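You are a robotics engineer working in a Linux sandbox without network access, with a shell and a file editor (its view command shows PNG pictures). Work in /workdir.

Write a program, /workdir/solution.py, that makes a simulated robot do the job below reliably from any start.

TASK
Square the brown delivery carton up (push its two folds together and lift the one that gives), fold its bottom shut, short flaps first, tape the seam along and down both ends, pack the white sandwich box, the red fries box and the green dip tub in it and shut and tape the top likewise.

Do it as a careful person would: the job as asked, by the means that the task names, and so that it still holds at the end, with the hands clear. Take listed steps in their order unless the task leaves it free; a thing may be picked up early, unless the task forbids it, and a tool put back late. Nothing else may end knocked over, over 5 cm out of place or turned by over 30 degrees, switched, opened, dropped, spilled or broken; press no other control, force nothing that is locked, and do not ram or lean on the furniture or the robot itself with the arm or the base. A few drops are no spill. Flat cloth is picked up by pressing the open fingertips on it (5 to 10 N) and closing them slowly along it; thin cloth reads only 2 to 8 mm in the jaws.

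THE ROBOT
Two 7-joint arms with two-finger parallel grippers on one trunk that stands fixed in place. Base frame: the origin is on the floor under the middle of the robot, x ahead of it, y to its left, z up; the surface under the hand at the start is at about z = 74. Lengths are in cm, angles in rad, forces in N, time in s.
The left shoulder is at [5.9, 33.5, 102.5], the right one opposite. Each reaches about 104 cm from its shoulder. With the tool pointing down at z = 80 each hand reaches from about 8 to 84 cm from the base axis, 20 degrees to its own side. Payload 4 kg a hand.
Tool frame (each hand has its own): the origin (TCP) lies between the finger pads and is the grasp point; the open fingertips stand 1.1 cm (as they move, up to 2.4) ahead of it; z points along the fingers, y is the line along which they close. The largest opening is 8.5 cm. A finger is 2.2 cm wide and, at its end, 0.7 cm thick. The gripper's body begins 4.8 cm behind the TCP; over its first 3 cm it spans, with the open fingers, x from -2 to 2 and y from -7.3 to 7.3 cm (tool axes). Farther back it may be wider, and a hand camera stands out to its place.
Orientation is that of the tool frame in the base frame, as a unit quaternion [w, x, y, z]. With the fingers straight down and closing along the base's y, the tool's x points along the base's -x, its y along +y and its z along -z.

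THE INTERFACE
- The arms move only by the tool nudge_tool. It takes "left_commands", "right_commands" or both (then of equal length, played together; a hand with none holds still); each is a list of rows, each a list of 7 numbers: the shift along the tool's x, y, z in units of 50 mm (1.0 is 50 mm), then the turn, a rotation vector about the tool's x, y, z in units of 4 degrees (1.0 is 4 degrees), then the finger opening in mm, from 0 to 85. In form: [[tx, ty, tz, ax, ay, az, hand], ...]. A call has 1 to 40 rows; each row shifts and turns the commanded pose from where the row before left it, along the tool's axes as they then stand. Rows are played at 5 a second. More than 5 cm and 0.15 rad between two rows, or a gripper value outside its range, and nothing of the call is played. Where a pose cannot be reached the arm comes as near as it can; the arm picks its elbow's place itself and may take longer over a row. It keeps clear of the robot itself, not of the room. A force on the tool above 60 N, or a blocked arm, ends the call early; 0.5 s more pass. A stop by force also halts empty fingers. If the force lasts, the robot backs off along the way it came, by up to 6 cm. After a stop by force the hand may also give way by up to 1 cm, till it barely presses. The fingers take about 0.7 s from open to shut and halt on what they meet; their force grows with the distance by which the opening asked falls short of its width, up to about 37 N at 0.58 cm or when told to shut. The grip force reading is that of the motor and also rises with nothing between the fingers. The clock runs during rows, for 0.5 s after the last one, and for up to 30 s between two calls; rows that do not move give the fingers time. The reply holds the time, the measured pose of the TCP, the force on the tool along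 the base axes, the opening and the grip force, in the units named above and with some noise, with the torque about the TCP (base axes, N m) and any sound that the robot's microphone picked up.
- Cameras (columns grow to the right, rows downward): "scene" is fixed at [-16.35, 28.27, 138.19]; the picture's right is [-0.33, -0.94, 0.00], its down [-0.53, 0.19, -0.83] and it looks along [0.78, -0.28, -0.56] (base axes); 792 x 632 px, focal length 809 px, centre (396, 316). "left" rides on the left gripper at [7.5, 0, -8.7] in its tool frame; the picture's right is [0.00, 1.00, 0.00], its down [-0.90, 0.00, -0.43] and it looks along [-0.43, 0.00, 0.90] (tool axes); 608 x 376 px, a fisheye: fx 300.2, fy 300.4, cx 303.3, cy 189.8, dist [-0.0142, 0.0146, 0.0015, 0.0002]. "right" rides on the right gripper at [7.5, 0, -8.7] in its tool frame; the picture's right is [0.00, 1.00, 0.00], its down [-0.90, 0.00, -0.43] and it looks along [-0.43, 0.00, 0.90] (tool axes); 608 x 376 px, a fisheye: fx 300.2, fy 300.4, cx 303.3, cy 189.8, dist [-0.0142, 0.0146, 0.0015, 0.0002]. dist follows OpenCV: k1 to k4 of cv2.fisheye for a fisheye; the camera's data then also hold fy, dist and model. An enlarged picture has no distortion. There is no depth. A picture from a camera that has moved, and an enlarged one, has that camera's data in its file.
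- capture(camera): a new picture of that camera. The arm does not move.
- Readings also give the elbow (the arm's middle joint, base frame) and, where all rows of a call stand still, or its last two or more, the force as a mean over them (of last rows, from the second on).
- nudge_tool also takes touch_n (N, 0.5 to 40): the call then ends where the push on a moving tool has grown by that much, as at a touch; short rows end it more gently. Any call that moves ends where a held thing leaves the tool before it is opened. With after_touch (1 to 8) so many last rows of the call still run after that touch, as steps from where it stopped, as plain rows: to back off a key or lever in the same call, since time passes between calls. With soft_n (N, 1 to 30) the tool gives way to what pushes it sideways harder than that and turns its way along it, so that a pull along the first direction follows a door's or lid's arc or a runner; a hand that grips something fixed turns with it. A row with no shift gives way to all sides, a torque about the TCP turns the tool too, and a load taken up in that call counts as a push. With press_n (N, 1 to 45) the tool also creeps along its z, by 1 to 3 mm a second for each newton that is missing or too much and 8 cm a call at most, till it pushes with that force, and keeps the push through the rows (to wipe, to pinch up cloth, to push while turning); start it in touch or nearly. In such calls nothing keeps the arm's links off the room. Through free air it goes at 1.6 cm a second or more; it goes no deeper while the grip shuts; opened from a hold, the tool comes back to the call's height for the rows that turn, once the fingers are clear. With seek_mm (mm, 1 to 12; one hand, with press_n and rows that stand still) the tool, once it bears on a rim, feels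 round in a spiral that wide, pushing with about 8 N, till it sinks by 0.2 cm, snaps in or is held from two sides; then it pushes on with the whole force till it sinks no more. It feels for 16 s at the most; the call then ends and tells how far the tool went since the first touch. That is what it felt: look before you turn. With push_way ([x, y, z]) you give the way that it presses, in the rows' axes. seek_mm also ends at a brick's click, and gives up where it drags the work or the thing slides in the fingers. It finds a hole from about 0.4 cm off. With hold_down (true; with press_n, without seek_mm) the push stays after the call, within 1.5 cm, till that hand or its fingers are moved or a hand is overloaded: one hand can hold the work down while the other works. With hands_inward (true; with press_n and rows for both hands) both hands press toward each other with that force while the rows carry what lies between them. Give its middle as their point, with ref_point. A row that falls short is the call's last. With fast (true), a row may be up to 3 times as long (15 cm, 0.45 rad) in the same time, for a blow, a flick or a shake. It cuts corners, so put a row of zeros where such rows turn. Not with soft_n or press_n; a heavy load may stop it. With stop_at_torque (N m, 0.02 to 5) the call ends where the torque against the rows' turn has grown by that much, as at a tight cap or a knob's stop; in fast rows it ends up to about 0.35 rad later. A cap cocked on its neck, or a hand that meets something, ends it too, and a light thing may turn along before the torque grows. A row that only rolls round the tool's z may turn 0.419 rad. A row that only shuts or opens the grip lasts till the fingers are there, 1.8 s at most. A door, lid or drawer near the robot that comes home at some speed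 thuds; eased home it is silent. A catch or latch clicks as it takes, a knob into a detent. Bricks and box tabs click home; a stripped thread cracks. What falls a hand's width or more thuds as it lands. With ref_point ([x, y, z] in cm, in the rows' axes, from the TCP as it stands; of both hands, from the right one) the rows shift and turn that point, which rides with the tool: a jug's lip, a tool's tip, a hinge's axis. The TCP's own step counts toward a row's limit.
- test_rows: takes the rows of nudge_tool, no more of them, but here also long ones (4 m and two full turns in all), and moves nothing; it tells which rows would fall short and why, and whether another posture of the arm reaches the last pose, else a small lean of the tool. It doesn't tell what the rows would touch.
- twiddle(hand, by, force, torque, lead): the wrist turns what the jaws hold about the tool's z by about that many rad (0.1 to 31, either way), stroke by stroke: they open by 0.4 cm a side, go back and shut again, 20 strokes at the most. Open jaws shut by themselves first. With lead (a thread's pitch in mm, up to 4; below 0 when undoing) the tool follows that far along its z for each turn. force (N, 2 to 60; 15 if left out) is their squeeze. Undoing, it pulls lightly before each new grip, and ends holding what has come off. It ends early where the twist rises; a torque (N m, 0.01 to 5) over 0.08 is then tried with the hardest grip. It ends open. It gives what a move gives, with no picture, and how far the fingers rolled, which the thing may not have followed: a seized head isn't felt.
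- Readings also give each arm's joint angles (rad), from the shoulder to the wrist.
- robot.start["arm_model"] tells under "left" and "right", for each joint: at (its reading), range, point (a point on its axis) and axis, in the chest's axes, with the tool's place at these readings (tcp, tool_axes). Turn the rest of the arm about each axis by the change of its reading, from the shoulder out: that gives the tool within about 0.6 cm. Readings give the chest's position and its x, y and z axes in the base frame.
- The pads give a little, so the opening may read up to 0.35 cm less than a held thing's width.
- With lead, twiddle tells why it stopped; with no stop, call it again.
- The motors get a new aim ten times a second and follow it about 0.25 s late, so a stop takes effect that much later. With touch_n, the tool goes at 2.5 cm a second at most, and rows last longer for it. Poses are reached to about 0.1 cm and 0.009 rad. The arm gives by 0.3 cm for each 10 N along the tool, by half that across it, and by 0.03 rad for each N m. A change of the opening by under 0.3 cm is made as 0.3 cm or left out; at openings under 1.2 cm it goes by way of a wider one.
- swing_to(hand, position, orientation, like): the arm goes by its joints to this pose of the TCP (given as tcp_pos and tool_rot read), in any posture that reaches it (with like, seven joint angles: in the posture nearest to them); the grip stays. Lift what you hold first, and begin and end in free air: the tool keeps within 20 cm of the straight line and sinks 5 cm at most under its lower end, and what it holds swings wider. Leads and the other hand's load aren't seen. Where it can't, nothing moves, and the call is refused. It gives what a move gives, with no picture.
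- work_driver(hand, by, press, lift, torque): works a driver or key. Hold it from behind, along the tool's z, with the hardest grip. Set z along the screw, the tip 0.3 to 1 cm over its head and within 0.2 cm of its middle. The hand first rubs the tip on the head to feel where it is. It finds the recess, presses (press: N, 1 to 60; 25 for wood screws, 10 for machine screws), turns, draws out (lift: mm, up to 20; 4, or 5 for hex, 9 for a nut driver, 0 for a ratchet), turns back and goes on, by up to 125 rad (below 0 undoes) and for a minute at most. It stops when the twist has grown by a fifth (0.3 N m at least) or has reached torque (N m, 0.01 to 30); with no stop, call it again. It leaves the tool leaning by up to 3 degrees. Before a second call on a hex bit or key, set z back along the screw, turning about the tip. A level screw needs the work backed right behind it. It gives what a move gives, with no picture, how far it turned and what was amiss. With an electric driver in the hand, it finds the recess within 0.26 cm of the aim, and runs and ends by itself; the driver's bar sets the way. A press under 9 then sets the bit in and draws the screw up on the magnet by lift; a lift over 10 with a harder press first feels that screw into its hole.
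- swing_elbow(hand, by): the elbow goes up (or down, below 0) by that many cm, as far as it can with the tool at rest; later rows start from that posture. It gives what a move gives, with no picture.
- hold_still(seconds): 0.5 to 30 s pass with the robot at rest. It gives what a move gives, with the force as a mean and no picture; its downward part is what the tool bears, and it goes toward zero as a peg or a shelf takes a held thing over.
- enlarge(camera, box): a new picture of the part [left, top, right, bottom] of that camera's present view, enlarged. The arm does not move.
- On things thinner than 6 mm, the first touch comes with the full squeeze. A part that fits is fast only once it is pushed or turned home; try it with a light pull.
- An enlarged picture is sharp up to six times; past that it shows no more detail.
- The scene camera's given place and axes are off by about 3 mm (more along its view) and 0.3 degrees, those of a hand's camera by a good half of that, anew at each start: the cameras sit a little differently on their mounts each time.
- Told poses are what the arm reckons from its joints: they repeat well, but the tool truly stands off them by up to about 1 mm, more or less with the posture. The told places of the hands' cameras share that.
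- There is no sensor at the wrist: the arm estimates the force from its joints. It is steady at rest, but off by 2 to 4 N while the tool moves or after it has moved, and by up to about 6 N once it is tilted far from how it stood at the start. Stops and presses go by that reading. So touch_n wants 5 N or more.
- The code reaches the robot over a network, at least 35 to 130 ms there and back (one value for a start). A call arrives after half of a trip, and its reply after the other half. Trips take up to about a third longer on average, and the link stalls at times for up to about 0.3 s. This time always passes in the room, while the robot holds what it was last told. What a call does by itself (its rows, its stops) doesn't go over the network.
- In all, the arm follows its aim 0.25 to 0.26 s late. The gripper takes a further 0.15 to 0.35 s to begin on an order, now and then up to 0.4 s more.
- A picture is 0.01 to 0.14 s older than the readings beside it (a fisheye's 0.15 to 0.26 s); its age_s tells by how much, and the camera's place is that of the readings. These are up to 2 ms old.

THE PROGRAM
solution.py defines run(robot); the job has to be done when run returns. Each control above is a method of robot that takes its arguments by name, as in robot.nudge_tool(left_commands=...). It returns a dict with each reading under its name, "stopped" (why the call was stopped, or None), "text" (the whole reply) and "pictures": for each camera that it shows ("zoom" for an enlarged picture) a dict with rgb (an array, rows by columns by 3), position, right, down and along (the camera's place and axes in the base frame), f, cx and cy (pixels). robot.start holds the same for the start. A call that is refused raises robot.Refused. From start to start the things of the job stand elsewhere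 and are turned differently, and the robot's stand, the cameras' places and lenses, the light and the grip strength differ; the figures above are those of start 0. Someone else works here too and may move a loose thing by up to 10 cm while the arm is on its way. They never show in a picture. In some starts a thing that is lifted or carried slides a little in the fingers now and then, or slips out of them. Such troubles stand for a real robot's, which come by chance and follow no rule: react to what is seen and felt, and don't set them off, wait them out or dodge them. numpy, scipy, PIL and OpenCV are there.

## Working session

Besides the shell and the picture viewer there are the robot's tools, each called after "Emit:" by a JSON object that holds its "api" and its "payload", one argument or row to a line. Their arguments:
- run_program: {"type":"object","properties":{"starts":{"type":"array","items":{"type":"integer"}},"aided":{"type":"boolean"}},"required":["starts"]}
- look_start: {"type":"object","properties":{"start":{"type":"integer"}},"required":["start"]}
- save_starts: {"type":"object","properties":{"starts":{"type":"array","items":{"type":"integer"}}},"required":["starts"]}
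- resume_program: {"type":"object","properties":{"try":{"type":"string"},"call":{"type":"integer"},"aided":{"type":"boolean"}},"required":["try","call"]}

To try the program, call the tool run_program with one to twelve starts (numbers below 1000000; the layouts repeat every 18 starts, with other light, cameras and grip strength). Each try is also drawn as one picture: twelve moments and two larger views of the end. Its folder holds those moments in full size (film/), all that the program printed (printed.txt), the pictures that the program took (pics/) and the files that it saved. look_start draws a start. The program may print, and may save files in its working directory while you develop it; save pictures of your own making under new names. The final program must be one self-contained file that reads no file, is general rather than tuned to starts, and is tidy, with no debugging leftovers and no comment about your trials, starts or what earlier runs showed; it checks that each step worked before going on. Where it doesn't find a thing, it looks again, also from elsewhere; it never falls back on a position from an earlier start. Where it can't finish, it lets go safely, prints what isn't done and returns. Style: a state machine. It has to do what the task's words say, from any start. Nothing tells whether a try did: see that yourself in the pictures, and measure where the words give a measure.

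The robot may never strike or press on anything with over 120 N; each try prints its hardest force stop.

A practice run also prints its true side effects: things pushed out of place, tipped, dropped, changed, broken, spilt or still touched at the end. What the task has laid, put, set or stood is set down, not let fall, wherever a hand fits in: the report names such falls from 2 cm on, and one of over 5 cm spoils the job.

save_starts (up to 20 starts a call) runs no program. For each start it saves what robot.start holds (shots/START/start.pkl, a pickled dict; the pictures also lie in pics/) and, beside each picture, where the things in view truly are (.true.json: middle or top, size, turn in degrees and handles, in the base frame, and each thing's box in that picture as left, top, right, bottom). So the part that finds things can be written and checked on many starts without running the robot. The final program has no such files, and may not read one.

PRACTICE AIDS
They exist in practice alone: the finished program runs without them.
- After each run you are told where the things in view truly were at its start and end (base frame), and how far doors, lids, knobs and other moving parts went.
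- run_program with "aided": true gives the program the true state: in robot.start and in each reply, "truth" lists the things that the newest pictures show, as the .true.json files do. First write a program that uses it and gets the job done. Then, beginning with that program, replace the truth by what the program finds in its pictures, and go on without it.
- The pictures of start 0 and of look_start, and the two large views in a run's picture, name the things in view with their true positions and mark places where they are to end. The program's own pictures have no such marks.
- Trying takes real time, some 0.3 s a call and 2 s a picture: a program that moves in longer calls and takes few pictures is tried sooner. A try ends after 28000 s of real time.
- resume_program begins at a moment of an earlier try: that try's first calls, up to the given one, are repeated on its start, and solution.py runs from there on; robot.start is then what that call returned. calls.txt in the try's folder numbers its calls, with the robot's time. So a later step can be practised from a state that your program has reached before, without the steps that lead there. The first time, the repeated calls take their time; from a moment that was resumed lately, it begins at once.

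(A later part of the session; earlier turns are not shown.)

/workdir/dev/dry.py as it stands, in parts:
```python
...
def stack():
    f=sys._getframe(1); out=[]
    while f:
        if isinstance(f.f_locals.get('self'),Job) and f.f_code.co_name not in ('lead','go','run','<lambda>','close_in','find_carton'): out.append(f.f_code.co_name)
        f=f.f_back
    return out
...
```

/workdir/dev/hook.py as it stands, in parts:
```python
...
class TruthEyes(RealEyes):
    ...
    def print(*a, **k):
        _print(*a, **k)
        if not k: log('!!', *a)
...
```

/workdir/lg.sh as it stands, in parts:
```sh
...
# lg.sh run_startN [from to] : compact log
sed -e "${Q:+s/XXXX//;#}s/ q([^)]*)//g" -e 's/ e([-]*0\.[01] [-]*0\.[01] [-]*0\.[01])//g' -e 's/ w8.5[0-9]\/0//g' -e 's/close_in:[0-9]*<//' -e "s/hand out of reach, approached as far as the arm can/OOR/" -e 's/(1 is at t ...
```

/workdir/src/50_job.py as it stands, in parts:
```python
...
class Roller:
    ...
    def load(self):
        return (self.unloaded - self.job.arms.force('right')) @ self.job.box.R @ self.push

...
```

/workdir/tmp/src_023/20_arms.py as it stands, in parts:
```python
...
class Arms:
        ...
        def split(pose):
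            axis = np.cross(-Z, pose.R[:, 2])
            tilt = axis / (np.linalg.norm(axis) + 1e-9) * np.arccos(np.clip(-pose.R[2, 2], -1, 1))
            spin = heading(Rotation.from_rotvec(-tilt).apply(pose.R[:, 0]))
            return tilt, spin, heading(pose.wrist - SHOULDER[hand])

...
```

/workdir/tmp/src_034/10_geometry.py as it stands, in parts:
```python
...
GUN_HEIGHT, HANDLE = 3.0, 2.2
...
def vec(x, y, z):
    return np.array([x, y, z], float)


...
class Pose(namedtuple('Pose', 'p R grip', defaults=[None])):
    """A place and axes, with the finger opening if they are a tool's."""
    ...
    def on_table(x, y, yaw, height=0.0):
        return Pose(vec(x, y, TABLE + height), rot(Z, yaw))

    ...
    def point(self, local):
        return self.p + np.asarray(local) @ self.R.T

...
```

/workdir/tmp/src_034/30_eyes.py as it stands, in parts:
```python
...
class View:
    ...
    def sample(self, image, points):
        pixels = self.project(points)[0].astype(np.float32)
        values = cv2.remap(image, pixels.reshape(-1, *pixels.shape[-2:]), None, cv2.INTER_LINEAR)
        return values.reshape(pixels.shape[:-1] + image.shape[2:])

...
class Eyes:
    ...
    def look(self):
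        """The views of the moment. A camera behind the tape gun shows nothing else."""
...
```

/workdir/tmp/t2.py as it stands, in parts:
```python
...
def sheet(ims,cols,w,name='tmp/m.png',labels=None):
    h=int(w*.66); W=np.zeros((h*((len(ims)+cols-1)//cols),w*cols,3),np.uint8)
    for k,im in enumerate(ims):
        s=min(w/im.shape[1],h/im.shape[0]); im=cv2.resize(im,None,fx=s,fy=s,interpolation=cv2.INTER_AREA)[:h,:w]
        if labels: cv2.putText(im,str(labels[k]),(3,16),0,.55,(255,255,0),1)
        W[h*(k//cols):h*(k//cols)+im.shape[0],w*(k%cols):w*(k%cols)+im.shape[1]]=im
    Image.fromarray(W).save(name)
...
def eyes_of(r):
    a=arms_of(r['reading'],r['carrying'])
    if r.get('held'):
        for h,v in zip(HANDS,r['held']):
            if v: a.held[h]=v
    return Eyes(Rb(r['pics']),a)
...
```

```bash
cd /workdir && grep -E "^\[(46|60|61|62)\]" runs/032_start17/log.txt | cut -c1-600; grep -h "lower:" runs/03[12]_*/log.txt | grep -v "turn_gun" | sed -E 's/ q\([^)]*\)//; s/; the commanded.*//' | cut -c1-200 | head -40
```

```text
[46] 105s lower:377<take_handle:381 |r p(40.5 16.0 5.7) e(0.8 0.9 -4.3) F(-3 1 -0) w7.72/0 q(-0.2 1.3 0.1 0.6 -0.8 0.6 -2.2) STOP stopped in row 12 (right hand): the force on the tool changed by as much as was asked; the commanded pose now lies on the row's line, as far along as 
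[60] 134s lower:377<take_handle:381 |r p(40.3 16.1 3.1) e(0.8 1.1 -6.8) F(-2 1 1) w7.72/0 q(-0.2 1.4 0.1 0.5 -0.8 0.7 -2.1)
[61] 137s take_handle:382<fetch_gun:370 |r p(40.1 16.2 3.4) e(-0.1 0.2 0.4) F(-4 -1 4) w2.19/37 q(-0.2 1.4 0.1 0.5 -0.8 0.6 -2.1)
[62] 140s fetch_gun:372 |r p(37.2 12.3 6.1) e(-2.9 -3.7 3.1) F(-2 1 -4) w2.19/36 q(-0.3 1.2 -0.0 0.9 -0.9 0.5 -1.9) => lw=90 d(0.0 0.0) 0 t90 in(-3.5 1.8 4.2)
[70] 148s lower:377<take_handle:381 |r p(30.4 9.9 3.0) e(0.5 0.0 -7.0) F(-3 0 0) w5.57/0
[133] 294s lower:377<take_handle:381 |r p(42.2 -1.6 3.0) e(-0.1 0.1 -7.0) F(-3 -0 -1) w5.51/0
[51] 118s lower:377<take_handle:381 |r p(48.7 -19.2 3.1) e(0.8 0.0 -6.8) F(-0 2 -1) w5.52/0
[75] 165s lower:377<take_handle:381 |r p(41.0 -5.0 8.4) e(1.2 0.6 -1.6) F(-1 -0 2) w7.25/1 STOP stopped in row 7 (right hand): the force on the tool changed by as much as was asked
[89] 195s lower:377<take_handle:381 |r p(41.0 -4.7 8.5) e(0.3 0.0 -1.5) F(-0 1 -0) w7.56/1 STOP stopped in row 7 (right hand): the force on the tool changed by as much as was asked
[103] 224s lower:377<take_handle:381 |r p(41.1 -4.6 8.5) e(0.7 0.3 -1.5) F(-1 -0 0) w7.56/0 STOP stopped in row 7 (right hand): the force on the tool changed by as much as was asked
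[117] 252s lower:377<take_handle:381 |r p(41.0 -4.7 8.5) e(0.7 0.5 -1.4) F(-0 1 -0) w7.56/1 STOP stopped in row 7 (right hand): the force on the tool changed by as much as was asked
[46] 105s lower:377<take_handle:381 |r p(33.2 8.4 3.0) e(-0.5 -0.7 -7.0) F(2 0 -1) w5.49/0
[74] 160s lower:377<take_handle:381 |r p(43.3 -2.7 8.2) e(2.9 1.8 -1.8) F(1 -1 -1) w7.84/0 ['right hand out of reach, approached as far as the arm can: row 10 (row 10: joint 4 at its end (1 is at the 
[75] 160s lower:377<take_handle:381 |r p(43.4 -2.6 8.0) e(0.1 0.1 -0.2) F(1 1 -1) w7.84/0 ['right hand out of reach, approached as far as the arm can: row 1 (row 1: joint 4 at its end (1 is at the sho
[76] 161s lower:377<take_handle:381 |r p(43.5 -2.7 7.7) e(0.1 -0.1 -0.3) F(2 1 0) w7.84/0 ['right hand out of reach, approached as far as the arm can: row 1 (row 1: joint 4 at its end (1 is at the sho
[77] 162s lower:377<take_handle:381 |r p(43.5 -2.7 7.3) e(-0.0 -0.0 -0.4) F(3 -0 4) w7.90/1 ['right hand out of reach, approached as far as the arm can: row 1 (row 1: joint 4 at its end (1 is at the s
[78] 163s lower:377<take_handle:381 |r p(43.4 -2.6 6.5) e(-0.1 0.1 -0.7) F(2 0 3) w7.97/1 ['right hand out of reach, approached as far as the arm can: row 1 (row 1: joint 4 at its end (1 is at the sho
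[79] 164s lower:377<take_handle:381 |r p(43.5 -2.7 6.4) e(0.0 -0.1 -0.1) F(2 -1 5) w8.00/3 ['right hand out of reach, approached as far as the arm can: row 1 (row 1: joint 4 at its end (1 is at the sh
[80] 165s lower:377<take_handle:381 |r p(43.6 -2.7 6.3) e(0.1 -0.0 -0.1) F(2 -1 10) w8.03/3 ['right hand out of reach, approached as far as the arm can: row 1 (row 1: joint 4 at its end (1 is at the s
[81] 166s lower:377<take_handle:381 |r p(43.5 -2.6 6.3) e(-0.1 0.1 0.0) F(0 -1 0) w7.97/1 STOP stopped in row 2 (right hand): the force on the tool changed by as much as was asked
[50] 112s lower:377<take_handle:381 |r p(33.1 -11.1 2.9) e(0.0 0.0 -7.1) F(-2 -2 3) w5.52/0
[94] 215s lower:377<take_handle:381 |r p(32.1 3.2 3.0) e(0.0 -0.0 -7.0) F(-3 -2 3) w5.52/0
[122] 280s lower:377<take_handle:381 |r p(34.9 -0.5 3.0) e(-0.0 -0.2 -7.1) F(-3 -2 1) w5.52/0
[59] 138s lower:377<take_handle:381 |r p(42.6 -17.2 3.1) e(0.5 -0.3 -6.9) F(0 0 2) w5.56/0
[88] 205s lower:377<take_handle:381 |r p(42.3 -10.5 3.1) e(-0.1 0.0 -6.9) F(-1 0 1) w5.52/0
[46] 105s lower:377<take_handle:381 |r p(40.5 16.0 5.7) e(0.8 0.9 -4.3) F(-3 1 -0) w7.72/0 STOP stopped in row 12 (right hand): the force on the tool changed by as much as was asked
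[60] 134s lower:377<take_handle:381 |r p(40.3 16.1 3.1) e(0.8 1.1 -6.8) F(-2 1 1) w7.72/0
[48] 110s lower:377<take_handle:381 |r p(42.1 12.3 3.1) e(1.3 1.1 -6.7) F(0 -0 -0) w7.51/0
[46] 106s lower:377<take_handle:381 |r p(35.9 14.5 3.1) e(0.8 0.7 -7.0) F(0 -0 0) w6.05/0
[44] 103s lower:377<take_handle:381 |r p(35.2 13.5 3.0) e(0.3 0.0 -7.0) F(-2 1 1) w5.55/0
[64] 143s lower:377<take_handle:381 |r p(56.2 4.7 3.1) e(1.2 0.8 -6.8) F(-1 0 3) w7.75/1
[88] 192s lower:377<take_handle:381 |r p(41.9 -0.5 6.7) e(2.5 0.8 -3.3) F(0 2 1) w7.71/0 STOP stopped in row 12 (right hand): the force on the tool changed by as much as was asked
[102] 222s lower:377<take_handle:381 |r p(41.7 -1.0 6.7) e(0.3 0.1 -3.3) F(-1 1 2) w7.83/0 STOP stopped in row 9 (right hand): the force on the tool changed by as much as was asked
[116] 252s lower:377<take_handle:381 |r p(41.5 -1.5 6.6) e(0.1 0.0 -3.5) F(0 0 -0) w7.71/0 STOP stopped in row 11 (right hand): the force on the tool changed by as much as was asked
[127] 275s lower:377<take_handle:381 |r p(41.2 -2.5 5.8) e(0.4 0.0 -4.1) F(1 1 -1) w7.33/0 STOP stopped in row 11 (right hand): the force on the tool changed by as much as was asked
[52] 116s lower:377<take_handle:381 |r p(41.2 -17.9 3.0) e(0.4 -0.5 -7.0) F(0 2 -1) w5.47/0
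[46] 110s lower:377<take_handle:381 |r p(34.4 12.7 3.0) e(1.2 1.0 -7.1) F(0 2 4) w6.40/0
[53] 118s lower:377<take_handle:381 |r p(47.4 -21.8 3.0) e(1.4 0.0 -7.0) F(0 1 1) w5.57/0
[100] 230s lower:377<take_handle:381 |r p(28.9 -5.5 8.2) e(-0.0 0.0 -1.9) F(1 -1 1) w5.52/0 STOP stopped in row 7 (right hand): the force on the tool changed by as much as was asked
[115] 258s lower:377<take_handle:381 |r p(28.9 -5.4 8.2) e(0.1 -0.0 -1.8) F(-1 -1 1) w5.52/0 STOP stopped in row 6 (right hand): the force on the tool changed by as much as was asked
[129] 286s lower:377<take_handle:381 |r p(28.9 -5.4 8.2) e(0.2 0.1 -1.7) F(-1 -3 1) w5.52/1 STOP stopped in row 6 (right hand): the force on the tool changed by as much as was asked
[143] 314s lower:377<take_handle:381 |r p(28.8 -5.4 8.2) e(0.1 -0.1 -1.8) F(-2 -2 2) w5.52/1 STOP stopped in row 7 (right hand): the force on the tool changed by as much as was asked
```

```bash
cd /workdir && cat vt.sh dev/v0.py dev/v23.py dev/v17.py; grep -h "^LIES" runs/032_*/log.txt | awk '{print}' | cut -c1-140 | sort -u | head -70
```

```text
#!/bin/bash
cd /workdir; n=$1; shift; cat src/10_geometry.py src/20_arms.py src/3*.py src/40_poses.py dev/v0.py dev/$n.py > tmp/t_$n.py; python3 tmp/t_$n.py "$@"
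import pickle,json,time,sys,glob
from PIL import Image
np.set_printoptions(precision=2,suppress=True,linewidth=200)
L=json.load(open('dev/layouts.json'))
TN = {SANDWICH: 'white sandwich box', FRIES: 'red fries box', TUB: 'green dip tub', GUN: 'red tape gun', CARTON:'brown delivery carton'}
class R: pass
ST0=pickle.load(open("shots/0/start.pkl","rb"))
def arms_of(reading,carrying=None):
    r=R(); r.start={**ST0,**reading}; a=Arms(r,None)
    if carrying:
        a.carrying=carrying
        for h,t in carrying.items():
            if t: a.held[h]=gun_grip() if t==GUN else food_grip(t,36 if t==TUB else 5)
    return a
def overlay(v,colour,items=(),raw=False):
    im=v.rgb.copy()
    if not raw:
        m=v.maps[colour]; im[m>.5]=(im[m>.5]*.5+np.array([255,0,255])*.5).astype(np.uint8); z=np.abs(m)<.01; im[z]=(im[z]*.6+np.array([0,0,255])*.4).astype(np.uint8)
    for model,pose,col in items:
        for solids in model.values():
            cv2.drawContours(im,cv2.findContours(v.outline(solids,pose),cv2.RETR_LIST,cv2.CHAIN_APPROX_NONE)[0],-1,col,1)
    return im
def sheet(ims,cols,w,name='tmp/m.png',labels=None):
    h=int(w*.66); W=np.zeros((h*((len(ims)+cols-1)//cols),w*cols,3),np.uint8)
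    for k,im in enumerate(ims):
        s=min(w/im.shape[1],h/im.shape[0]); im=cv2.resize(im,None,fx=s,fy=s,interpolation=cv2.INTER_AREA)[:h,:w]
        if labels: cv2.putText(im,str(labels[k]),(3,16),0,.55,(255,255,0),1)
        W[h*(k//cols):h*(k//cols)+im.shape[0],w*(k%cols):w*(k%cols)+im.shape[1]]=im
    Image.fromarray(W).save(name)
def start_views(s):
    st=pickle.load(open(f'shots/{s}/start.pkl','rb')); a=arms_of(st)
    return [View(st['pictures'][c],a) for c in ('scene','left','right')]

def unplain(v):
    if isinstance(v,tuple) and v and isinstance(v[0],str) and v[0]=='Pose': return Pose(v[1],v[2])
    if isinstance(v,tuple) and v and isinstance(v[0],str) and v[0]=='Shape': return Shape(*v[1:])
    if isinstance(v,list): return [unplain(x) for x in v]
    return v
def load(f):
    r=pickle.load(open(f,'rb'))
    for k in ('guess','shape','shapes','held'):
        if k in r: r[k]=unplain(r[k])
    for p in r['pics'].values(): p['rgb']=cv2.imdecode(p['png'],1)
    return r
class Rb:
    def __init__(s,pics): s.pics=pics
    def capture(s,camera): return {'pictures':s.pics}
def eyes_of(r):
    a=arms_of(r['reading'],r['carrying'])
    if r.get('held'):
        for h,v in zip(HANDS,r['held']):
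            if v: a.held[h]=v
    return Eyes(Rb(r['pics']),a)
import os
for f in sys.argv[1:]:
    r=load(f); e=eyes_of(r); t=r['truth']['red tape gun']
    G=Pose.on_table(*t['centre'][:2],t['yaw'],GUN_HEIGHT)@Pose(0*X,rot(X,180 if t['tilt']>90 else 0))@Pose(vec(3.65,.9,0),np.eye(3))
    g=r['guess'] if os.environ.get('G') else G.moved(vec(8,-9,0))
    t0=time.time(); o=f"{f[5:]} tilt {t['tilt']} {'red tape gun' in r['fresh']}"
    for n in ('gun','overturned_gun'):
        s=getattr(e,n)(g)
        o+=f' | {n[:4]} '+(f'{G.local(s.p)[:2].round(1)} {wrap(s.yaw-G.yaw):.0f}' if s else '-')
    print(o,f'{time.time()-t0:.1f}s')
ims=[];lab=[]
for f in sys.argv[2:]:
    r=load(f)
    for c in sys.argv[1].split(','):
        if c in r['pics']: ims.append(r['pics'][c]['rgb']); lab.append(f.split('/')[1][4:]+' '+f.split('_')[-2]+' '+c)
sheet(ims,2 if len(ims)<5 else 3 if len(ims)<10 else 4,700 if len(ims)<5 else 500 if len(ims)<10 else 380,labels=lab)
LIES (66.2 -42.6 78.9) yaw 81.0 tilt 90 z [67.6, 90.3] local(22.9 -4.1 4.9) edge 21 far 61 off 90 fresh True turn 0
LIES (66.2 -42.7 78.9) yaw 81.0 tilt 90 z [67.6, 90.3] local(23.0 -4.1 4.9) edge 21 far 61 off 90 fresh True turn 0
LIES (66.5 -54.4 101.2) yaw 106.0 tilt 91 z [85.0, 117.5] local(30.3 0.2 27.2) edge 27 far 64 off 125 fresh False turn -45
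LIES (69.4 -39.8 82.7) yaw 132.0 tilt 90 z [67.1, 98.3] local(21.6 -0.0 8.7) edge 25 far 64 off 138 fresh True turn -60
LIES (69.4 -42.7 78.9) yaw 117.0 tilt 90 z [67.6, 90.3] local(24.3 -1.2 4.9) edge 25 far 64 off 125 fresh True turn -45
LIES (69.7 -53.4 76.9) yaw 49.0 tilt 0 z [74.0, 79.8] local(30.5 3.5 2.9) edge 30 far 67 off 66 fresh True turn 0
LIES (69.8 -42.5 82.7) yaw 91.0 tilt 90 z [67.1, 98.3] local(24.2 -0.8 8.7) edge 25 far 65 off 99 fresh True turn 0
LIES (70.5 -57.6 76.9) yaw 46.0 tilt 0 z [74.0, 79.8] local(38.4 -6.0 2.9) edge 26 far 69 off 66 fresh True turn 0
LIES (71.0 -53.9 78.9) yaw 89.0 tilt 90 z [67.6, 90.3] local(35.1 -4.1 4.9) edge 26 far 68 off 106 fresh True turn 0
LIES (71.0 -53.9 78.9) yaw 90.0 tilt 90 z [67.6, 90.3] local(35.1 -4.1 4.9) edge 26 far 68 off 107 fresh True turn 0
LIES (72.8 -49.7 76.9) yaw 43.0 tilt 0 z [74.0, 79.8] local(28.1 7.7 2.9) edge 33 far 69 off 57 fresh True turn 0
LIES (74.1 -47.5 100.9) yaw 79.0 tilt 97 z [84.5, 117.3] local(30.5 1.2 26.9) edge 30 far 70 off 91 fresh False turn -120
LIES (74.4 -57.3 76.9) yaw 108.0 tilt 0 z [74.0, 79.8] local(39.6 -2.3 2.9) edge 30 far 73 off 127 fresh False turn -60
LIES (74.9 -37.3 112.4) yaw 87.0 tilt 90 z [96.9, 127.8] local(24.9 0.4 38.4) edge 9 far 69 off 90 fresh False turn 0
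LIES (75.0 -46.2 101.5) yaw 119.0 tilt 89 z [85.2, 117.8] local(30.2 0.3 27.5) edge 6 far 70 off 129 fresh False turn 0
LIES (75.0 -53.3 76.9) yaw 106.0 tilt 0 z [74.0, 79.8] local(32.2 8.5 2.9) edge 35 far 72 off 122 fresh True turn -60
LIES (75.2 -38.6 82.7) yaw 102.0 tilt 90 z [67.1, 98.3] local(23.4 3.7 8.7) edge 11 far 69 off 106 fresh True turn 0
LIES (75.5 -69.2 78.9) yaw 105.0 tilt 90 z [67.6, 90.3] local(47.3 3.6 4.9) edge 36 far 78 off 132 fresh True turn -75
LIES (75.6 -69.4 78.9) yaw 106.0 tilt 90 z [67.6, 90.3] local(47.6 3.6 4.9) edge 36 far 78 off 133 fresh True turn -75
LIES (75.7 -69.6 78.9) yaw 106.0 tilt 90 z [67.6, 90.3] local(47.8 3.6 4.9) edge 36 far 79 off 133 fresh True turn -75
LIES (75.9 -70.0 78.9) yaw 106.0 tilt 90 z [67.6, 90.3] local(48.2 3.7 4.9) edge 36 far 79 off 134 fresh True turn -75
LIES (76.2 -51.4 78.1) yaw 80.0 tilt 90 z [64.3, 91.9] local(35.4 -0.8 4.1) edge 3 far 73 off 94 fresh True turn 0
LIES (76.3 -37.0 82.7) yaw 87.0 tilt 90 z [67.1, 98.3] local(22.3 5.4 8.7) edge 14 far 70 off 90 fresh True turn 0
LIES (76.6 -47.6 79.5) yaw 66.0 tilt 73 z [68.0, 90.9] local(32.1 1.2 5.5) edge 6 far 72 off 77 fresh False turn 0
LIES (76.7 -47.9 78.9) yaw 132.0 tilt 90 z [67.6, 90.3] local(31.9 3.5 4.9) edge 32 far 72 off 143 fresh False turn -45
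LIES (76.8 -51.3 78.1) yaw 84.0 tilt 90 z [64.3, 91.9] local(35.6 -0.2 4.1) edge 3 far 73 off 98 fresh True turn 0
LIES (77.1 -51.3 78.1) yaw 86.0 tilt 90 z [64.3, 91.9] local(35.7 0.1 4.1) edge 4 far 73 off 100 fresh True turn 0
LIES (77.3 -37.2 82.7) yaw 92.0 tilt 90 z [67.1, 98.3] local(26.8 1.7 8.7) edge 9 far 71 off 95 fresh True turn 0
LIES (78.2 -48.8 78.1) yaw 95.0 tilt 90 z [64.3, 91.9] local(37.6 -2.5 4.1) edge 1 far 74 off 107 fresh True turn -45
LIES (79.8 -66.5 76.7) yaw 152.0 tilt 176 z [72.7, 80.8] local(50.2 -0.9 2.7) edge 35 far 81 off 176 fresh True turn -120
LIES (79.8 -66.6 76.7) yaw 152.0 tilt 176 z [72.7, 80.8] local(50.3 -1.0 2.7) edge 35 far 81 off 176 fresh True turn -120
LIES (80.6 -36.5 98.1) yaw 119.0 tilt 90 z [81.7, 114.4] local(30.8 0.7 24.1) edge 7 far 75 off 121 fresh False turn 0
LIES (82.9 -48.7 76.9) yaw 122.0 tilt 0 z [74.0, 79.8] local(30.6 17.5 2.9) edge 43 far 78 off 133 fresh True turn -90
LIES (84.1 -46.2 76.9) yaw 32.0 tilt 0 z [74.0, 79.8] local(39.6 3.7 2.9) edge 7 far 79 off 41 fresh True turn 0
LIES (85.5 -54.6 78.9) yaw 147.0 tilt 90 z [67.6, 90.3] local(42.4 5.5 4.9) edge 7 far 82 off 162 fresh True turn -120
LIES (85.6 -54.7 78.9) yaw 146.0 tilt 90 z [67.6, 90.3] local(42.5 5.6 4.9) edge 7 far 82 off 161 fresh True turn -120
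LIES (85.7 -54.8 78.9) yaw 146.0 tilt 90 z [67.6, 90.3] local(42.6 5.6 4.9) edge 7 far 83 off 161 fresh True turn -120
LIES (85.7 -54.9 78.9) yaw 145.0 tilt 90 z [67.6, 90.3] local(42.7 5.6 4.9) edge 7 far 83 off 160 fresh True turn -120
LIES (86.5 -63.0 78.9) yaw 127.0 tilt 90 z [67.6, 90.3] local(49.6 6.7 4.9) edge 42 far 86 off 147 fresh True turn -105
LIES (86.6 -63.0 78.9) yaw 127.0 tilt 90 z [67.6, 90.3] local(49.6 6.7 4.9) edge 42 far 86 off 147 fresh True turn -105
LIES (86.9 -63.2 78.9) yaw 127.0 tilt 90 z [67.6, 90.3] local(49.9 6.9 4.9) edge 42 far 86 off 147 fresh True turn -105
LIES (87.2 -63.4 78.9) yaw 127.0 tilt 90 z [67.6, 90.3] local(50.2 7.1 4.9) edge 42 far 87 off 147 fresh True turn -105
LIES (87.3 -41.9 76.9) yaw 144.0 tilt 0 z [74.0, 79.8] local(37.0 8.4 2.9) edge 12 far 82 off 150 fresh False turn -105
LIES (87.3 -42.0 76.9) yaw 144.0 tilt 0 z [74.0, 79.8] local(37.1 8.4 2.9) edge 12 far 82 off 150 fresh True turn -105
LIES (87.3 -42.1 76.9) yaw 143.0 tilt 0 z [74.0, 79.8] local(37.2 8.4 2.9) edge 12 far 82 off 149 fresh True turn -105
LIES (87.3 -42.3 76.9) yaw 142.0 tilt 0 z [74.0, 79.8] local(37.4 8.3 2.9) edge 12 far 82 off 148 fresh True turn -105
LIES (87.6 -51.8 78.9) yaw 118.0 tilt 90 z [67.6, 90.3] local(46.1 4.5 4.9) edge 6 far 84 off 131 fresh True turn -90
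LIES (87.8 -51.9 78.9) yaw 119.0 tilt 90 z [67.6, 90.3] local(46.3 4.7 4.9) edge 6 far 84 off 132 fresh True turn -90
LIES (88.1 -52.0 78.9) yaw 120.0 tilt 90 z [67.6, 90.3] local(46.5 4.9 4.9) edge 6 far 84 off 133 fresh True turn -90
LIES (88.3 -52.2 78.9) yaw 120.0 tilt 90 z [67.6, 90.3] local(46.8 5.0 4.9) edge 6 far 84 off 133 fresh True turn -90
LIES (97.4 -38.9 76.9) yaw 53.0 tilt 0 z [74.0, 79.8] local(35.9 20.1 2.9) edge 24 far 92 off 56 fresh False turn 0
```

```bash
cd /workdir && ls runs | sed 's/_start.*//' | uniq -c | tail -12; grep -l "slipped out" runs/02[4-9]_*/log.txt runs/03[01]_*/log.txt; for f in $(grep -l "tape gun slipped" runs/02[4-9]_*/log.txt); do echo $f; grep -B6 -A3 "tape gun slipped" $f | sed -E 's/ q\([^)]*\)//g' | cut -c1-210; done; grep -h "SLIDE" runs/02[789]_*/log.txt | awk '{print $2,$3}' | sort | uniq -c
```

```text
      1 022
      3 023
      9 024
      1 025
      1 026
     12 028
     12 029
      1 030
      1 031
     12 032
      6 033
      4 034
runs/024_start10/log.txt
runs/024_start2/log.txt
runs/028_start14/log.txt
runs/028_start16/log.txt
runs/028_start7/log.txt
runs/029_start10/log.txt
runs/029_start13/log.txt
runs/029_start7/log.txt
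runs/024_start10/log.txt
   see gun  (94.4 -37.6) 42 err(-0.9 -0.3) -2.5 (0.88 0.98 13937.40) 0.9s
[103] 225s fetch_gun:300 |r p(35.7 15.2 3.0) e(0.1 0.3 -7.0) F(-1 -2 0) w6.24/0
[104] 228s fetch_gun:301 |r p(35.7 15.2 3.2) e(0.1 0.0 0.2) F(-1 -1 0) w2.20/34
[105] 230s fetch_gun:306 |r p(35.7 15.3 5.2) e(0.1 0.1 2.2) F(0 -3 -6) w2.20/33 => lbf=87 fbf=40 lw=90 Kbf=40 rbf=87 d(0.0 0.0) 0 t90 in(-3.7 1.8 4.1)
[107] 231s rise:67<fetch_gun:307 |r p(34.0 13.4 11.4) e(-1.6 -1.8 6.4) F(0 -2 -6) w2.20/34 => lbf=87 fbf=40 lw=90 Kbf=40 rbf=87 d(0.0 0.0) 0 t90 in(-3.8 1.8 4.2)
[108] 234s close_in:84<find_carton:104 |r p(31.6 8.9 34.2) e(-2.5 -4.7 22.2) F(1 -1 -0) STOP stopped in row 6 (right hand): the held thing left the tool; the commanded pose is now the measured one ['heard: thud
!! tape: the tape gun slipped out of the fingers
[109] 235s back_off:75<recover:31 |l p(-18.7 4.4 23.8) e(0.0 0.0 0.0) F(1 -3 -2) w5.00/0
[110] 237s back_off:76<recover:31 |l p(-21.1 4.0 25.3) e(-2.4 -0.4 1.5) F(3 -2 -1) w5.00/0
[111] 239s back_off:75<recover:31 |r p(31.6 8.9 34.1) e(0.0 -0.0 -0.0) F(0 -1 -1) w1.00/0
--
   see gun  (93.4 -38.2) 37 err(-0.8 -0.3) -1.2 (0.86 1.00 12474.60) 0.7s
[335] 665s fetch_gun:300 |r p(35.5 10.1 3.0) e(-0.1 -0.1 -7.0) F(0 -4 -2) w5.52/0
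[336] 667s fetch_gun:301 |r p(35.5 10.1 3.0) e(-0.0 -0.1 0.0) F(1 -2 -2) w2.20/33
[337] 669s fetch_gun:306 |r p(35.5 10.2 5.1) e(-0.0 0.0 2.1) F(-0 -3 -6) w2.20/34 => lw=90 ltf=87 rtf=87 Ktf=40 ftf=40 d(0.0 0.0) 0 t90 in(-3.9 1.8 4.1)
[339] 670s rise:67<fetch_gun:307 |r p(34.7 9.5 12.2) e(-0.8 -0.7 7.2) F(1 -4 -0) STOP stopped in row 4 (right hand): the held thing left the tool; the commanded pose is now the measured one => lw=90 ltf=87 rtf=
   SLIDE tape gun (-3.9 1.8 4.1) -> (1.4 -2.6 11.8)
!! fetch_gun: the tape gun slipped out of the fingers
[341] 672s back_off:75<recover:31 |l p(-18.7 4.4 15.5) e(0.0 0.0 0.0) F(-0 -2 0) w5.00/0 => lw=90 ltf=87 rtf=87 Ktf=40 ftf=40 d(0.0 0.0) 0 t90
[342] 673s back_off:76<recover:31 |l p(-21.2 4.0 17.0) e(-2.5 -0.4 1.5) F(0 -1 -1) w5.00/0
[343] 676s back_off:75<recover:31 |r p(34.7 9.5 12.2) e(-0.0 0.0 -0.0) F(0 -3 -1) w1.00/0
runs/024_start2/log.txt
       [ 0.97,  0.22,  0.  ],
       [ 0.  ,  0.  ,  1.  ]]), grip=None) (0.00 1.00 0.00) 2.9s
[120] 255s fetch_gun:300 |r p(31.6 -5.3 3.0) e(0.1 -0.0 -7.1) F(2 1 -1) w5.60/0 => lbf=86 fbf=38 lw=90 Kbf=40 rbf=87 d(-2.3 -0.2) 1 t90 in(-4.8 3.2 3.8)
   SLIDE tape gun (1.3 1.8 9.2) -> (-4.8 3.2 3.8)
[122] 257s fetch_gun:301 |r p(31.6 -5.3 3.0) e(0.0 0.0 0.0) F(1 0 1) => lbf=86 fbf=38 lw=90 Kbf=40 rbf=87 d(-5.8 -0.5) -6 t90 in(-4.7 6.3 5.2)
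   SLIDE tape gun (-4.8 3.2 3.8) -> (-4.7 6.3 5.2)
!! fetch_gun: the tape gun slipped out of the fingers
[124] 259s back_off:75<recover:31 |l p(-21.2 3.9 32.9) e(0.0 0.0 0.0) F(-3 0 1) w6.01/0 => lbf=86 fbf=38 lw=90 Kbf=40 rbf=87 d(-5.8 -0.5) -6 t90
[125] 260s back_off:76<recover:31 |l p(-23.7 3.5 34.3) e(-2.5 -0.4 1.5) F(-2 1 2) w6.01/0
[126] 262s back_off:75<recover:31 |r p(31.6 -5.3 3.0) e(-0.0 0.0 -0.0) F(1 0 1) w1.00/0
runs/028_start16/log.txt
[448] 896s close_in:87<find_carton:107 |l p(-5.5 -0.0 24.2) e(-0.0 0.0 -0.0) F(1 -1 1) w8.00/0
[449] 898s close_in:87<find_carton:107 swing_to |r p(32.6 4.2 45.8) e(-1.6 1.7 39.8) F(-1 -1 -5) w2.20/37 like(0.0 -0.0 0.1 -0.0 -0.1 0.0 0.0)
[450] close_in:87<find_carton:107 REFUSED swing_to it found no way there; nothing moved
[450] 902s close_in:87<find_carton:107 swing_to |r p(24.1 4.0 51.7) e(-8.6 -0.2 5.9) F(-1 -0 -5) w2.20/37 like(0.0 -0.0 0.0 0.0 -0.0 -0.0 0.0) => lw=90 ltf=86 ftf=40 Ktf=40 rtf=86 d(-0.3 -0.4) -0 t90 in(-4.2 1.
[451] 905s close_in:87<find_carton:107 swing_to |r p(21.9 -0.7 58.7) e(-2.2 -4.6 7.0) F(-1 -0 -5) w2.20/37 like(0.0 -0.0 0.1 0.0 -0.1 -0.0 0.0) => lw=90 ltf=86 ftf=40 Ktf=40 rtf=86 d(-0.3 -0.4) -0 t90 in(-4.3 1
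[452] 907s close_in:87<find_carton:107 swing_to |r p(27.8 0.1 45.3) e(5.9 0.8 -13.4) F(-3 -4 13) like(0.0 -0.3 0.1 0.0 -0.1 -0.0 -0.1) STOP stopped (right hand): the held thing left the tool; the commanded pose
!! tape: the tape gun slipped out of the fingers
[453] 908s back_off:78<recover:34 |l p(-5.5 -0.0 24.3) e(-0.0 -0.0 0.0) F(1 -1 -0) w8.48/0
[454] 910s back_off:79<recover:34 |l p(-7.1 -0.0 27.3) e(-1.7 0.0 3.0) F(2 -1 -0) w8.48/0
[455] 912s back_off:78<recover:34 |r p(28.0 0.2 43.8) e(0.2 0.0 -1.5) F(-1 -1 -2) w1.00/0
runs/028_start7/log.txt
[109] 245s close_in:87<find_carton:107 swing_to |r p(39.8 -12.7 42.0) e(-0.4 7.3 36.0) F(-2 0 -5) w2.21/38 like(-0.0 -0.0 -0.0 0.0 -0.0 -0.0 0.0) => Kbf=40 rbf=87 fbf=40 lbf=87 lw=89 d(0.1 -0.4) -0 t90 in(-4.3 
[110] close_in:87<find_carton:107 REFUSED swing_to it found no way there; nothing moved
[110] 249s close_in:87<find_carton:107 swing_to |r p(26.7 -3.2 55.5) e(-13.2 9.5 13.6) F(-1 -0 -5) w2.21/39 like(-0.0 -0.0 -0.0 0.0 -0.0 -0.0 0.0) => Kbf=40 rbf=87 fbf=40 lbf=87 lw=89 d(0.1 -0.4) -0 t90 in(-4.3
[111] 252s close_in:87<find_carton:107 swing_to |r p(19.8 -5.2 65.2) e(-6.9 -2.0 9.6) F(0 0 -4) w2.21/38 like(0.0 -0.0 0.0 0.0 -0.0 0.0 0.0) => Kbf=40 rbf=87 fbf=40 lbf=87 lw=89 d(0.1 -0.4) -0 t90 in(-4.3 1.7 4
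[112] 254s close_in:87<find_carton:107 swing_to |r p(29.9 0.0 39.8) e(10.1 5.3 -25.4) F(-0 2 -1) like(-0.0 -0.0 -0.0 0.0 0.0 -0.0 -0.0) STOP stopped (right hand): the held thing left the tool; the commanded pos
   SLIDE tape gun (-4.3 1.7 4.5) -> (-21.5 23.3 22.4)
!! tape: the tape gun slipped out of the fingers
[113] 256s back_off:78<recover:34 |l p(-5.5 -0.0 32.6) e(-0.0 -0.0 0.0) F(-1 -1 -2) w8.48/0 => Kbf=40 rbf=87 fbf=40 lbf=87 lw=89 d(0.1 -0.4) -0 t90
[114] 258s back_off:79<recover:34 |l p(-7.2 -0.0 35.6) e(-1.7 -0.0 3.0) F(0 -1 -2) w8.48/0
[115] 259s back_off:78<recover:34 |r p(29.8 0.0 40.0) e(-0.1 0.0 0.2) F(0 2 1) w0.99/0
      2 dip tub
      9 fries box
      3 sandwich box
     45 tape gun
```

```bash
cd /workdir && python3 - <<'P'
import glob,pickle
seen=set()
for f in sorted(glob.glob('runs/032_*/look_*_gun.pkl')+glob.glob('runs/032_*/look_*_down.pkl')):
    r=pickle.load(open(f,'rb')); t=r['truth'].get('red tape gun')
    if t and t['tilt']>20 and 'red tape gun' in r['fresh']:
        k=(f.split('/')[1],round(t['centre'][0]/3),round(t['centre'][1]/3),t['centre'][2],r['where'][:11])
        if k not in seen: seen.add(k); print(f,t['centre'],t['yaw'],t['tilt'],r['where'], [x for x in t if x not in('name','centre','yaw','tilt')] if len(seen)==1 else '')
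P
```

```text
runs/032_start0/look_0145_gun.pkl [88.3, -52.2, 78.9] 120.0 90 look_around:150<locate_gun:389 ['size', 'foot_top_z', 'handles']
runs/032_start1/look_0066_gun.pkl [69.8, -42.5, 82.7] 91.0 90 look_around:150<locate_gun:389 
runs/032_start1/look_0070_gun.pkl [70.6, -53.5, 78.9] 86.0 90 close_in:138<fetch_gun:368 
runs/032_start1/look_0084_gun.pkl [71.0, -53.9, 78.9] 89.0 90 look_around:150<locate_gun:389 
runs/032_start11/look_0061_gun.pkl [77.3, -37.2, 82.7] 92.0 90 look_around:150<locate_gun:389 
runs/032_start11/look_0065_gun.pkl [77.6, -47.5, 78.1] 82.0 90 close_in:138<fetch_gun:368 
runs/032_start11/look_0090_gun.pkl [78.2, -48.8, 78.1] 95.0 90 look_around:150<locate_gun:389 
runs/032_start12/look_0136_gun.pkl [75.9, -70.0, 78.9] 106.0 90 look_around:150<locate_gun:389 
runs/032_start14/look_0110_gun.pkl [87.2, -63.4, 78.9] 127.0 90 look_around:150<locate_gun:389 
runs/032_start4/look_0061_gun.pkl [76.3, -37.0, 82.7] 87.0 90 look_around:150<locate_gun:389 
runs/032_start4/look_0065_gun.pkl [76.6, -47.6, 79.5] 66.0 73 close_in:138<fetch_gun:368 
runs/032_start5/look_0079_gun.pkl [75.2, -38.6, 82.7] 102.0 90 look_around:150<locate_gun:389 
runs/032_start5/look_0083_gun.pkl [76.7, -50.1, 78.2] 88.0 90 close_in:138<fetch_gun:368 
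runs/032_start5/look_0087_gun.pkl [77.4, -51.3, 78.1] 89.0 90 close_in:138<fetch_gun:368 
runs/032_start5/look_0097_gun.pkl [77.1, -51.3, 78.1] 86.0 90 look_around:150<locate_gun:389 
runs/032_start5/look_0122_gun.pkl [76.2, -51.4, 78.1] 80.0 90 look_around:150<locate_gun:389 
runs/032_start5/look_0126_gun.pkl [76.2, -51.4, 78.1] 80.0 90 close_in:138<fetch_gun:368 
runs/032_start7/look_0082_down.pkl [79.8, -66.5, 76.7] 152.0 176 look_around:150<locate_gun:389 
runs/032_start8/look_0061_gun.pkl [85.7, -54.9, 78.9] 145.0 90 look_around:150<locate_gun:389 
runs/032_start8/look_0095_gun.pkl [85.5, -54.6, 78.9] 147.0 90 look_around:150<locate_gun:389 
runs/032_start9/look_0068_gun.pkl [69.4, -39.8, 82.7] 132.0 90 look_around:150<locate_gun:389 
runs/032_start9/look_0087_gun.pkl [69.4, -42.7, 78.9] 117.0 90 look_around:150<locate_gun:389 
runs/032_start9/look_0095_gun.pkl [66.2, -42.7, 78.9] 81.0 90 look_around:150<locate_gun:389 
runs/032_start9/look_0099_gun.pkl [66.2, -42.7, 78.9] 81.0 90 close_in:138<fetch_gun:368 
```

```bash
cd /workdir && ./vt.sh v17 right,scene runs/032_start0/look_0145_gun.pkl runs/032_start1/look_0066_gun.pkl runs/032_start1/look_0084_gun.pkl runs/032_start11/look_0090_gun.pkl runs/032_start14/look_0110_gun.pkl runs/032_start8/look_0061_gun.pkl
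```

```text
(no output)
```

View /workdir/tmp/m.png

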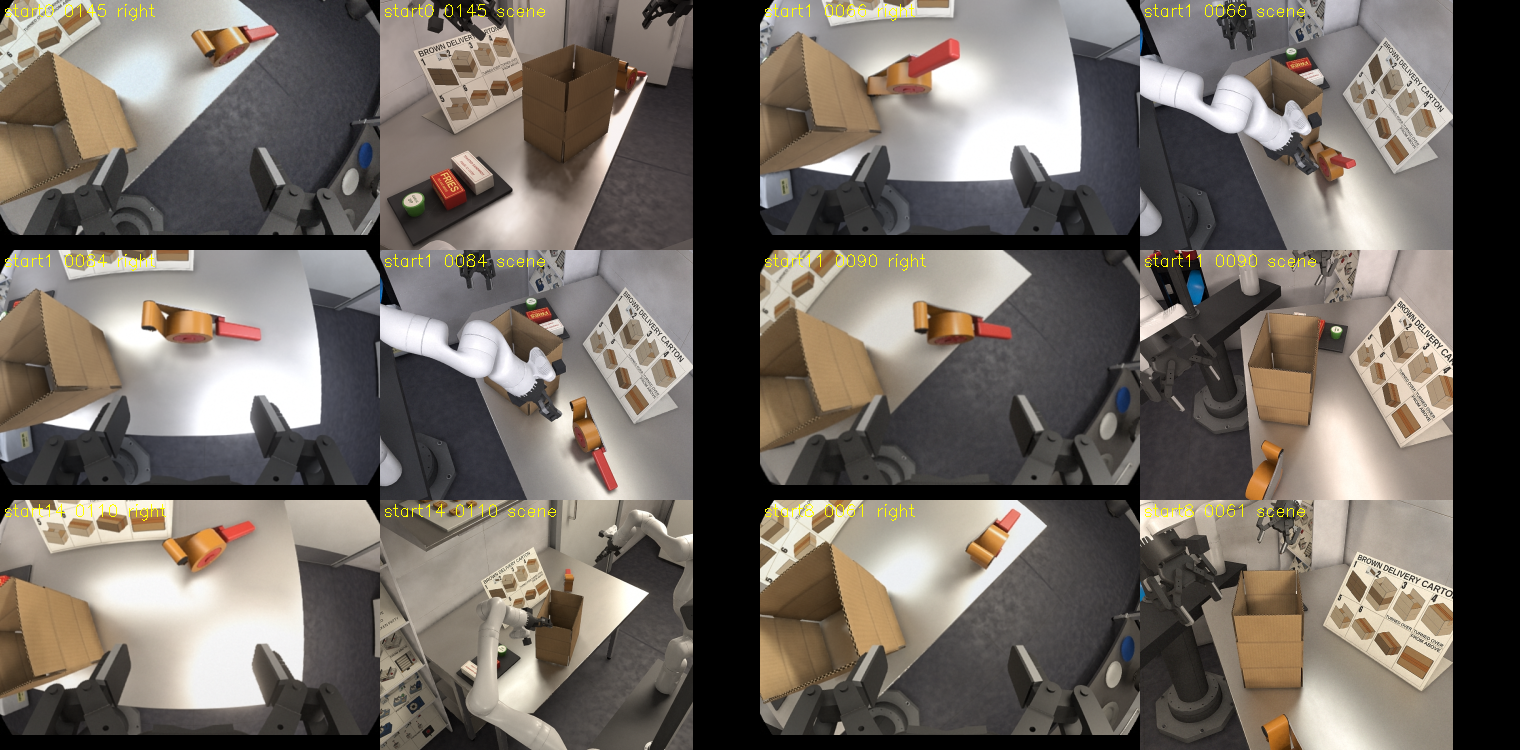

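```bash
cd /workdir && cat > dev/v25.py <<'E'
# rectify the gun's plane from a record
ims=[]
for f in sys.argv[1:]:
    r=load(f); e=eyes_of(r); t=r['truth']['red tape gun']; v=e.look()[2]
    G=Pose.on_table(*t['centre'][:2],t['yaw'],GUN_HEIGHT)@Pose(vec(3.65,.9,0),np.eye(3))
    g=np.stack(np.meshgrid(np.arange(-21,15,.05),np.arange(10,-10,-.05),[2.4]),-1)[:,:,0]
    im=v.sample(v.rgb,G.point(g)).copy()
    for x in range(-20,15,5): cv2.line(im,(int((x+21)*20),0),(int((x+21)*20),400),(0,255,0),1); cv2.putText(im,str(x),(int((x+21)*20),395),0,.5,(0,255,0))
    for y in range(-5,10,5): cv2.line(im,(0,int((10-y)*20)),(720,int((10-y)*20)),(0,255,0),1)
    ims.append(im)
sheet(ims,2,720)
E
./vt.sh v25 $(ls runs/029_start12/look_*_gun.pkl | head -2)
```

```text
ls: cannot access 'runs/029_start12/look_*_gun.pkl': No such file or directory
Traceback (most recent call last):
AttributeError: '_idat' object has no attribute 'fileno'

During handling of the above exception, another exception occurred:

Traceback (most recent call last):
  File "/workdir/tmp/t_v25.py", line 1217, in <module>
    sheet(ims,2,720)
    ~~~~~^^^^^^^^^^^
  File "/workdir/tmp/t_v25.py", line 1182, in sheet
    Image.fromarray(W).save(name)
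    ~~~~~~~~~~~~~~~~~~~~~~~^^^^^^
ValueError: cannot write empty image
```

View /workdir/tmp/m.png

```bash
cd /workdir && ./vt.sh v25 runs/032_start12/look_00{46,47,45,48,49,50}_gun.pkl 2>/dev/null || ./vt.sh v25 $(ls runs/032_start12/look_*_gun.pkl | head -1) $(ls runs/032_start9/look_*_gun.pkl | head -1)
```

```text
(no output)
```

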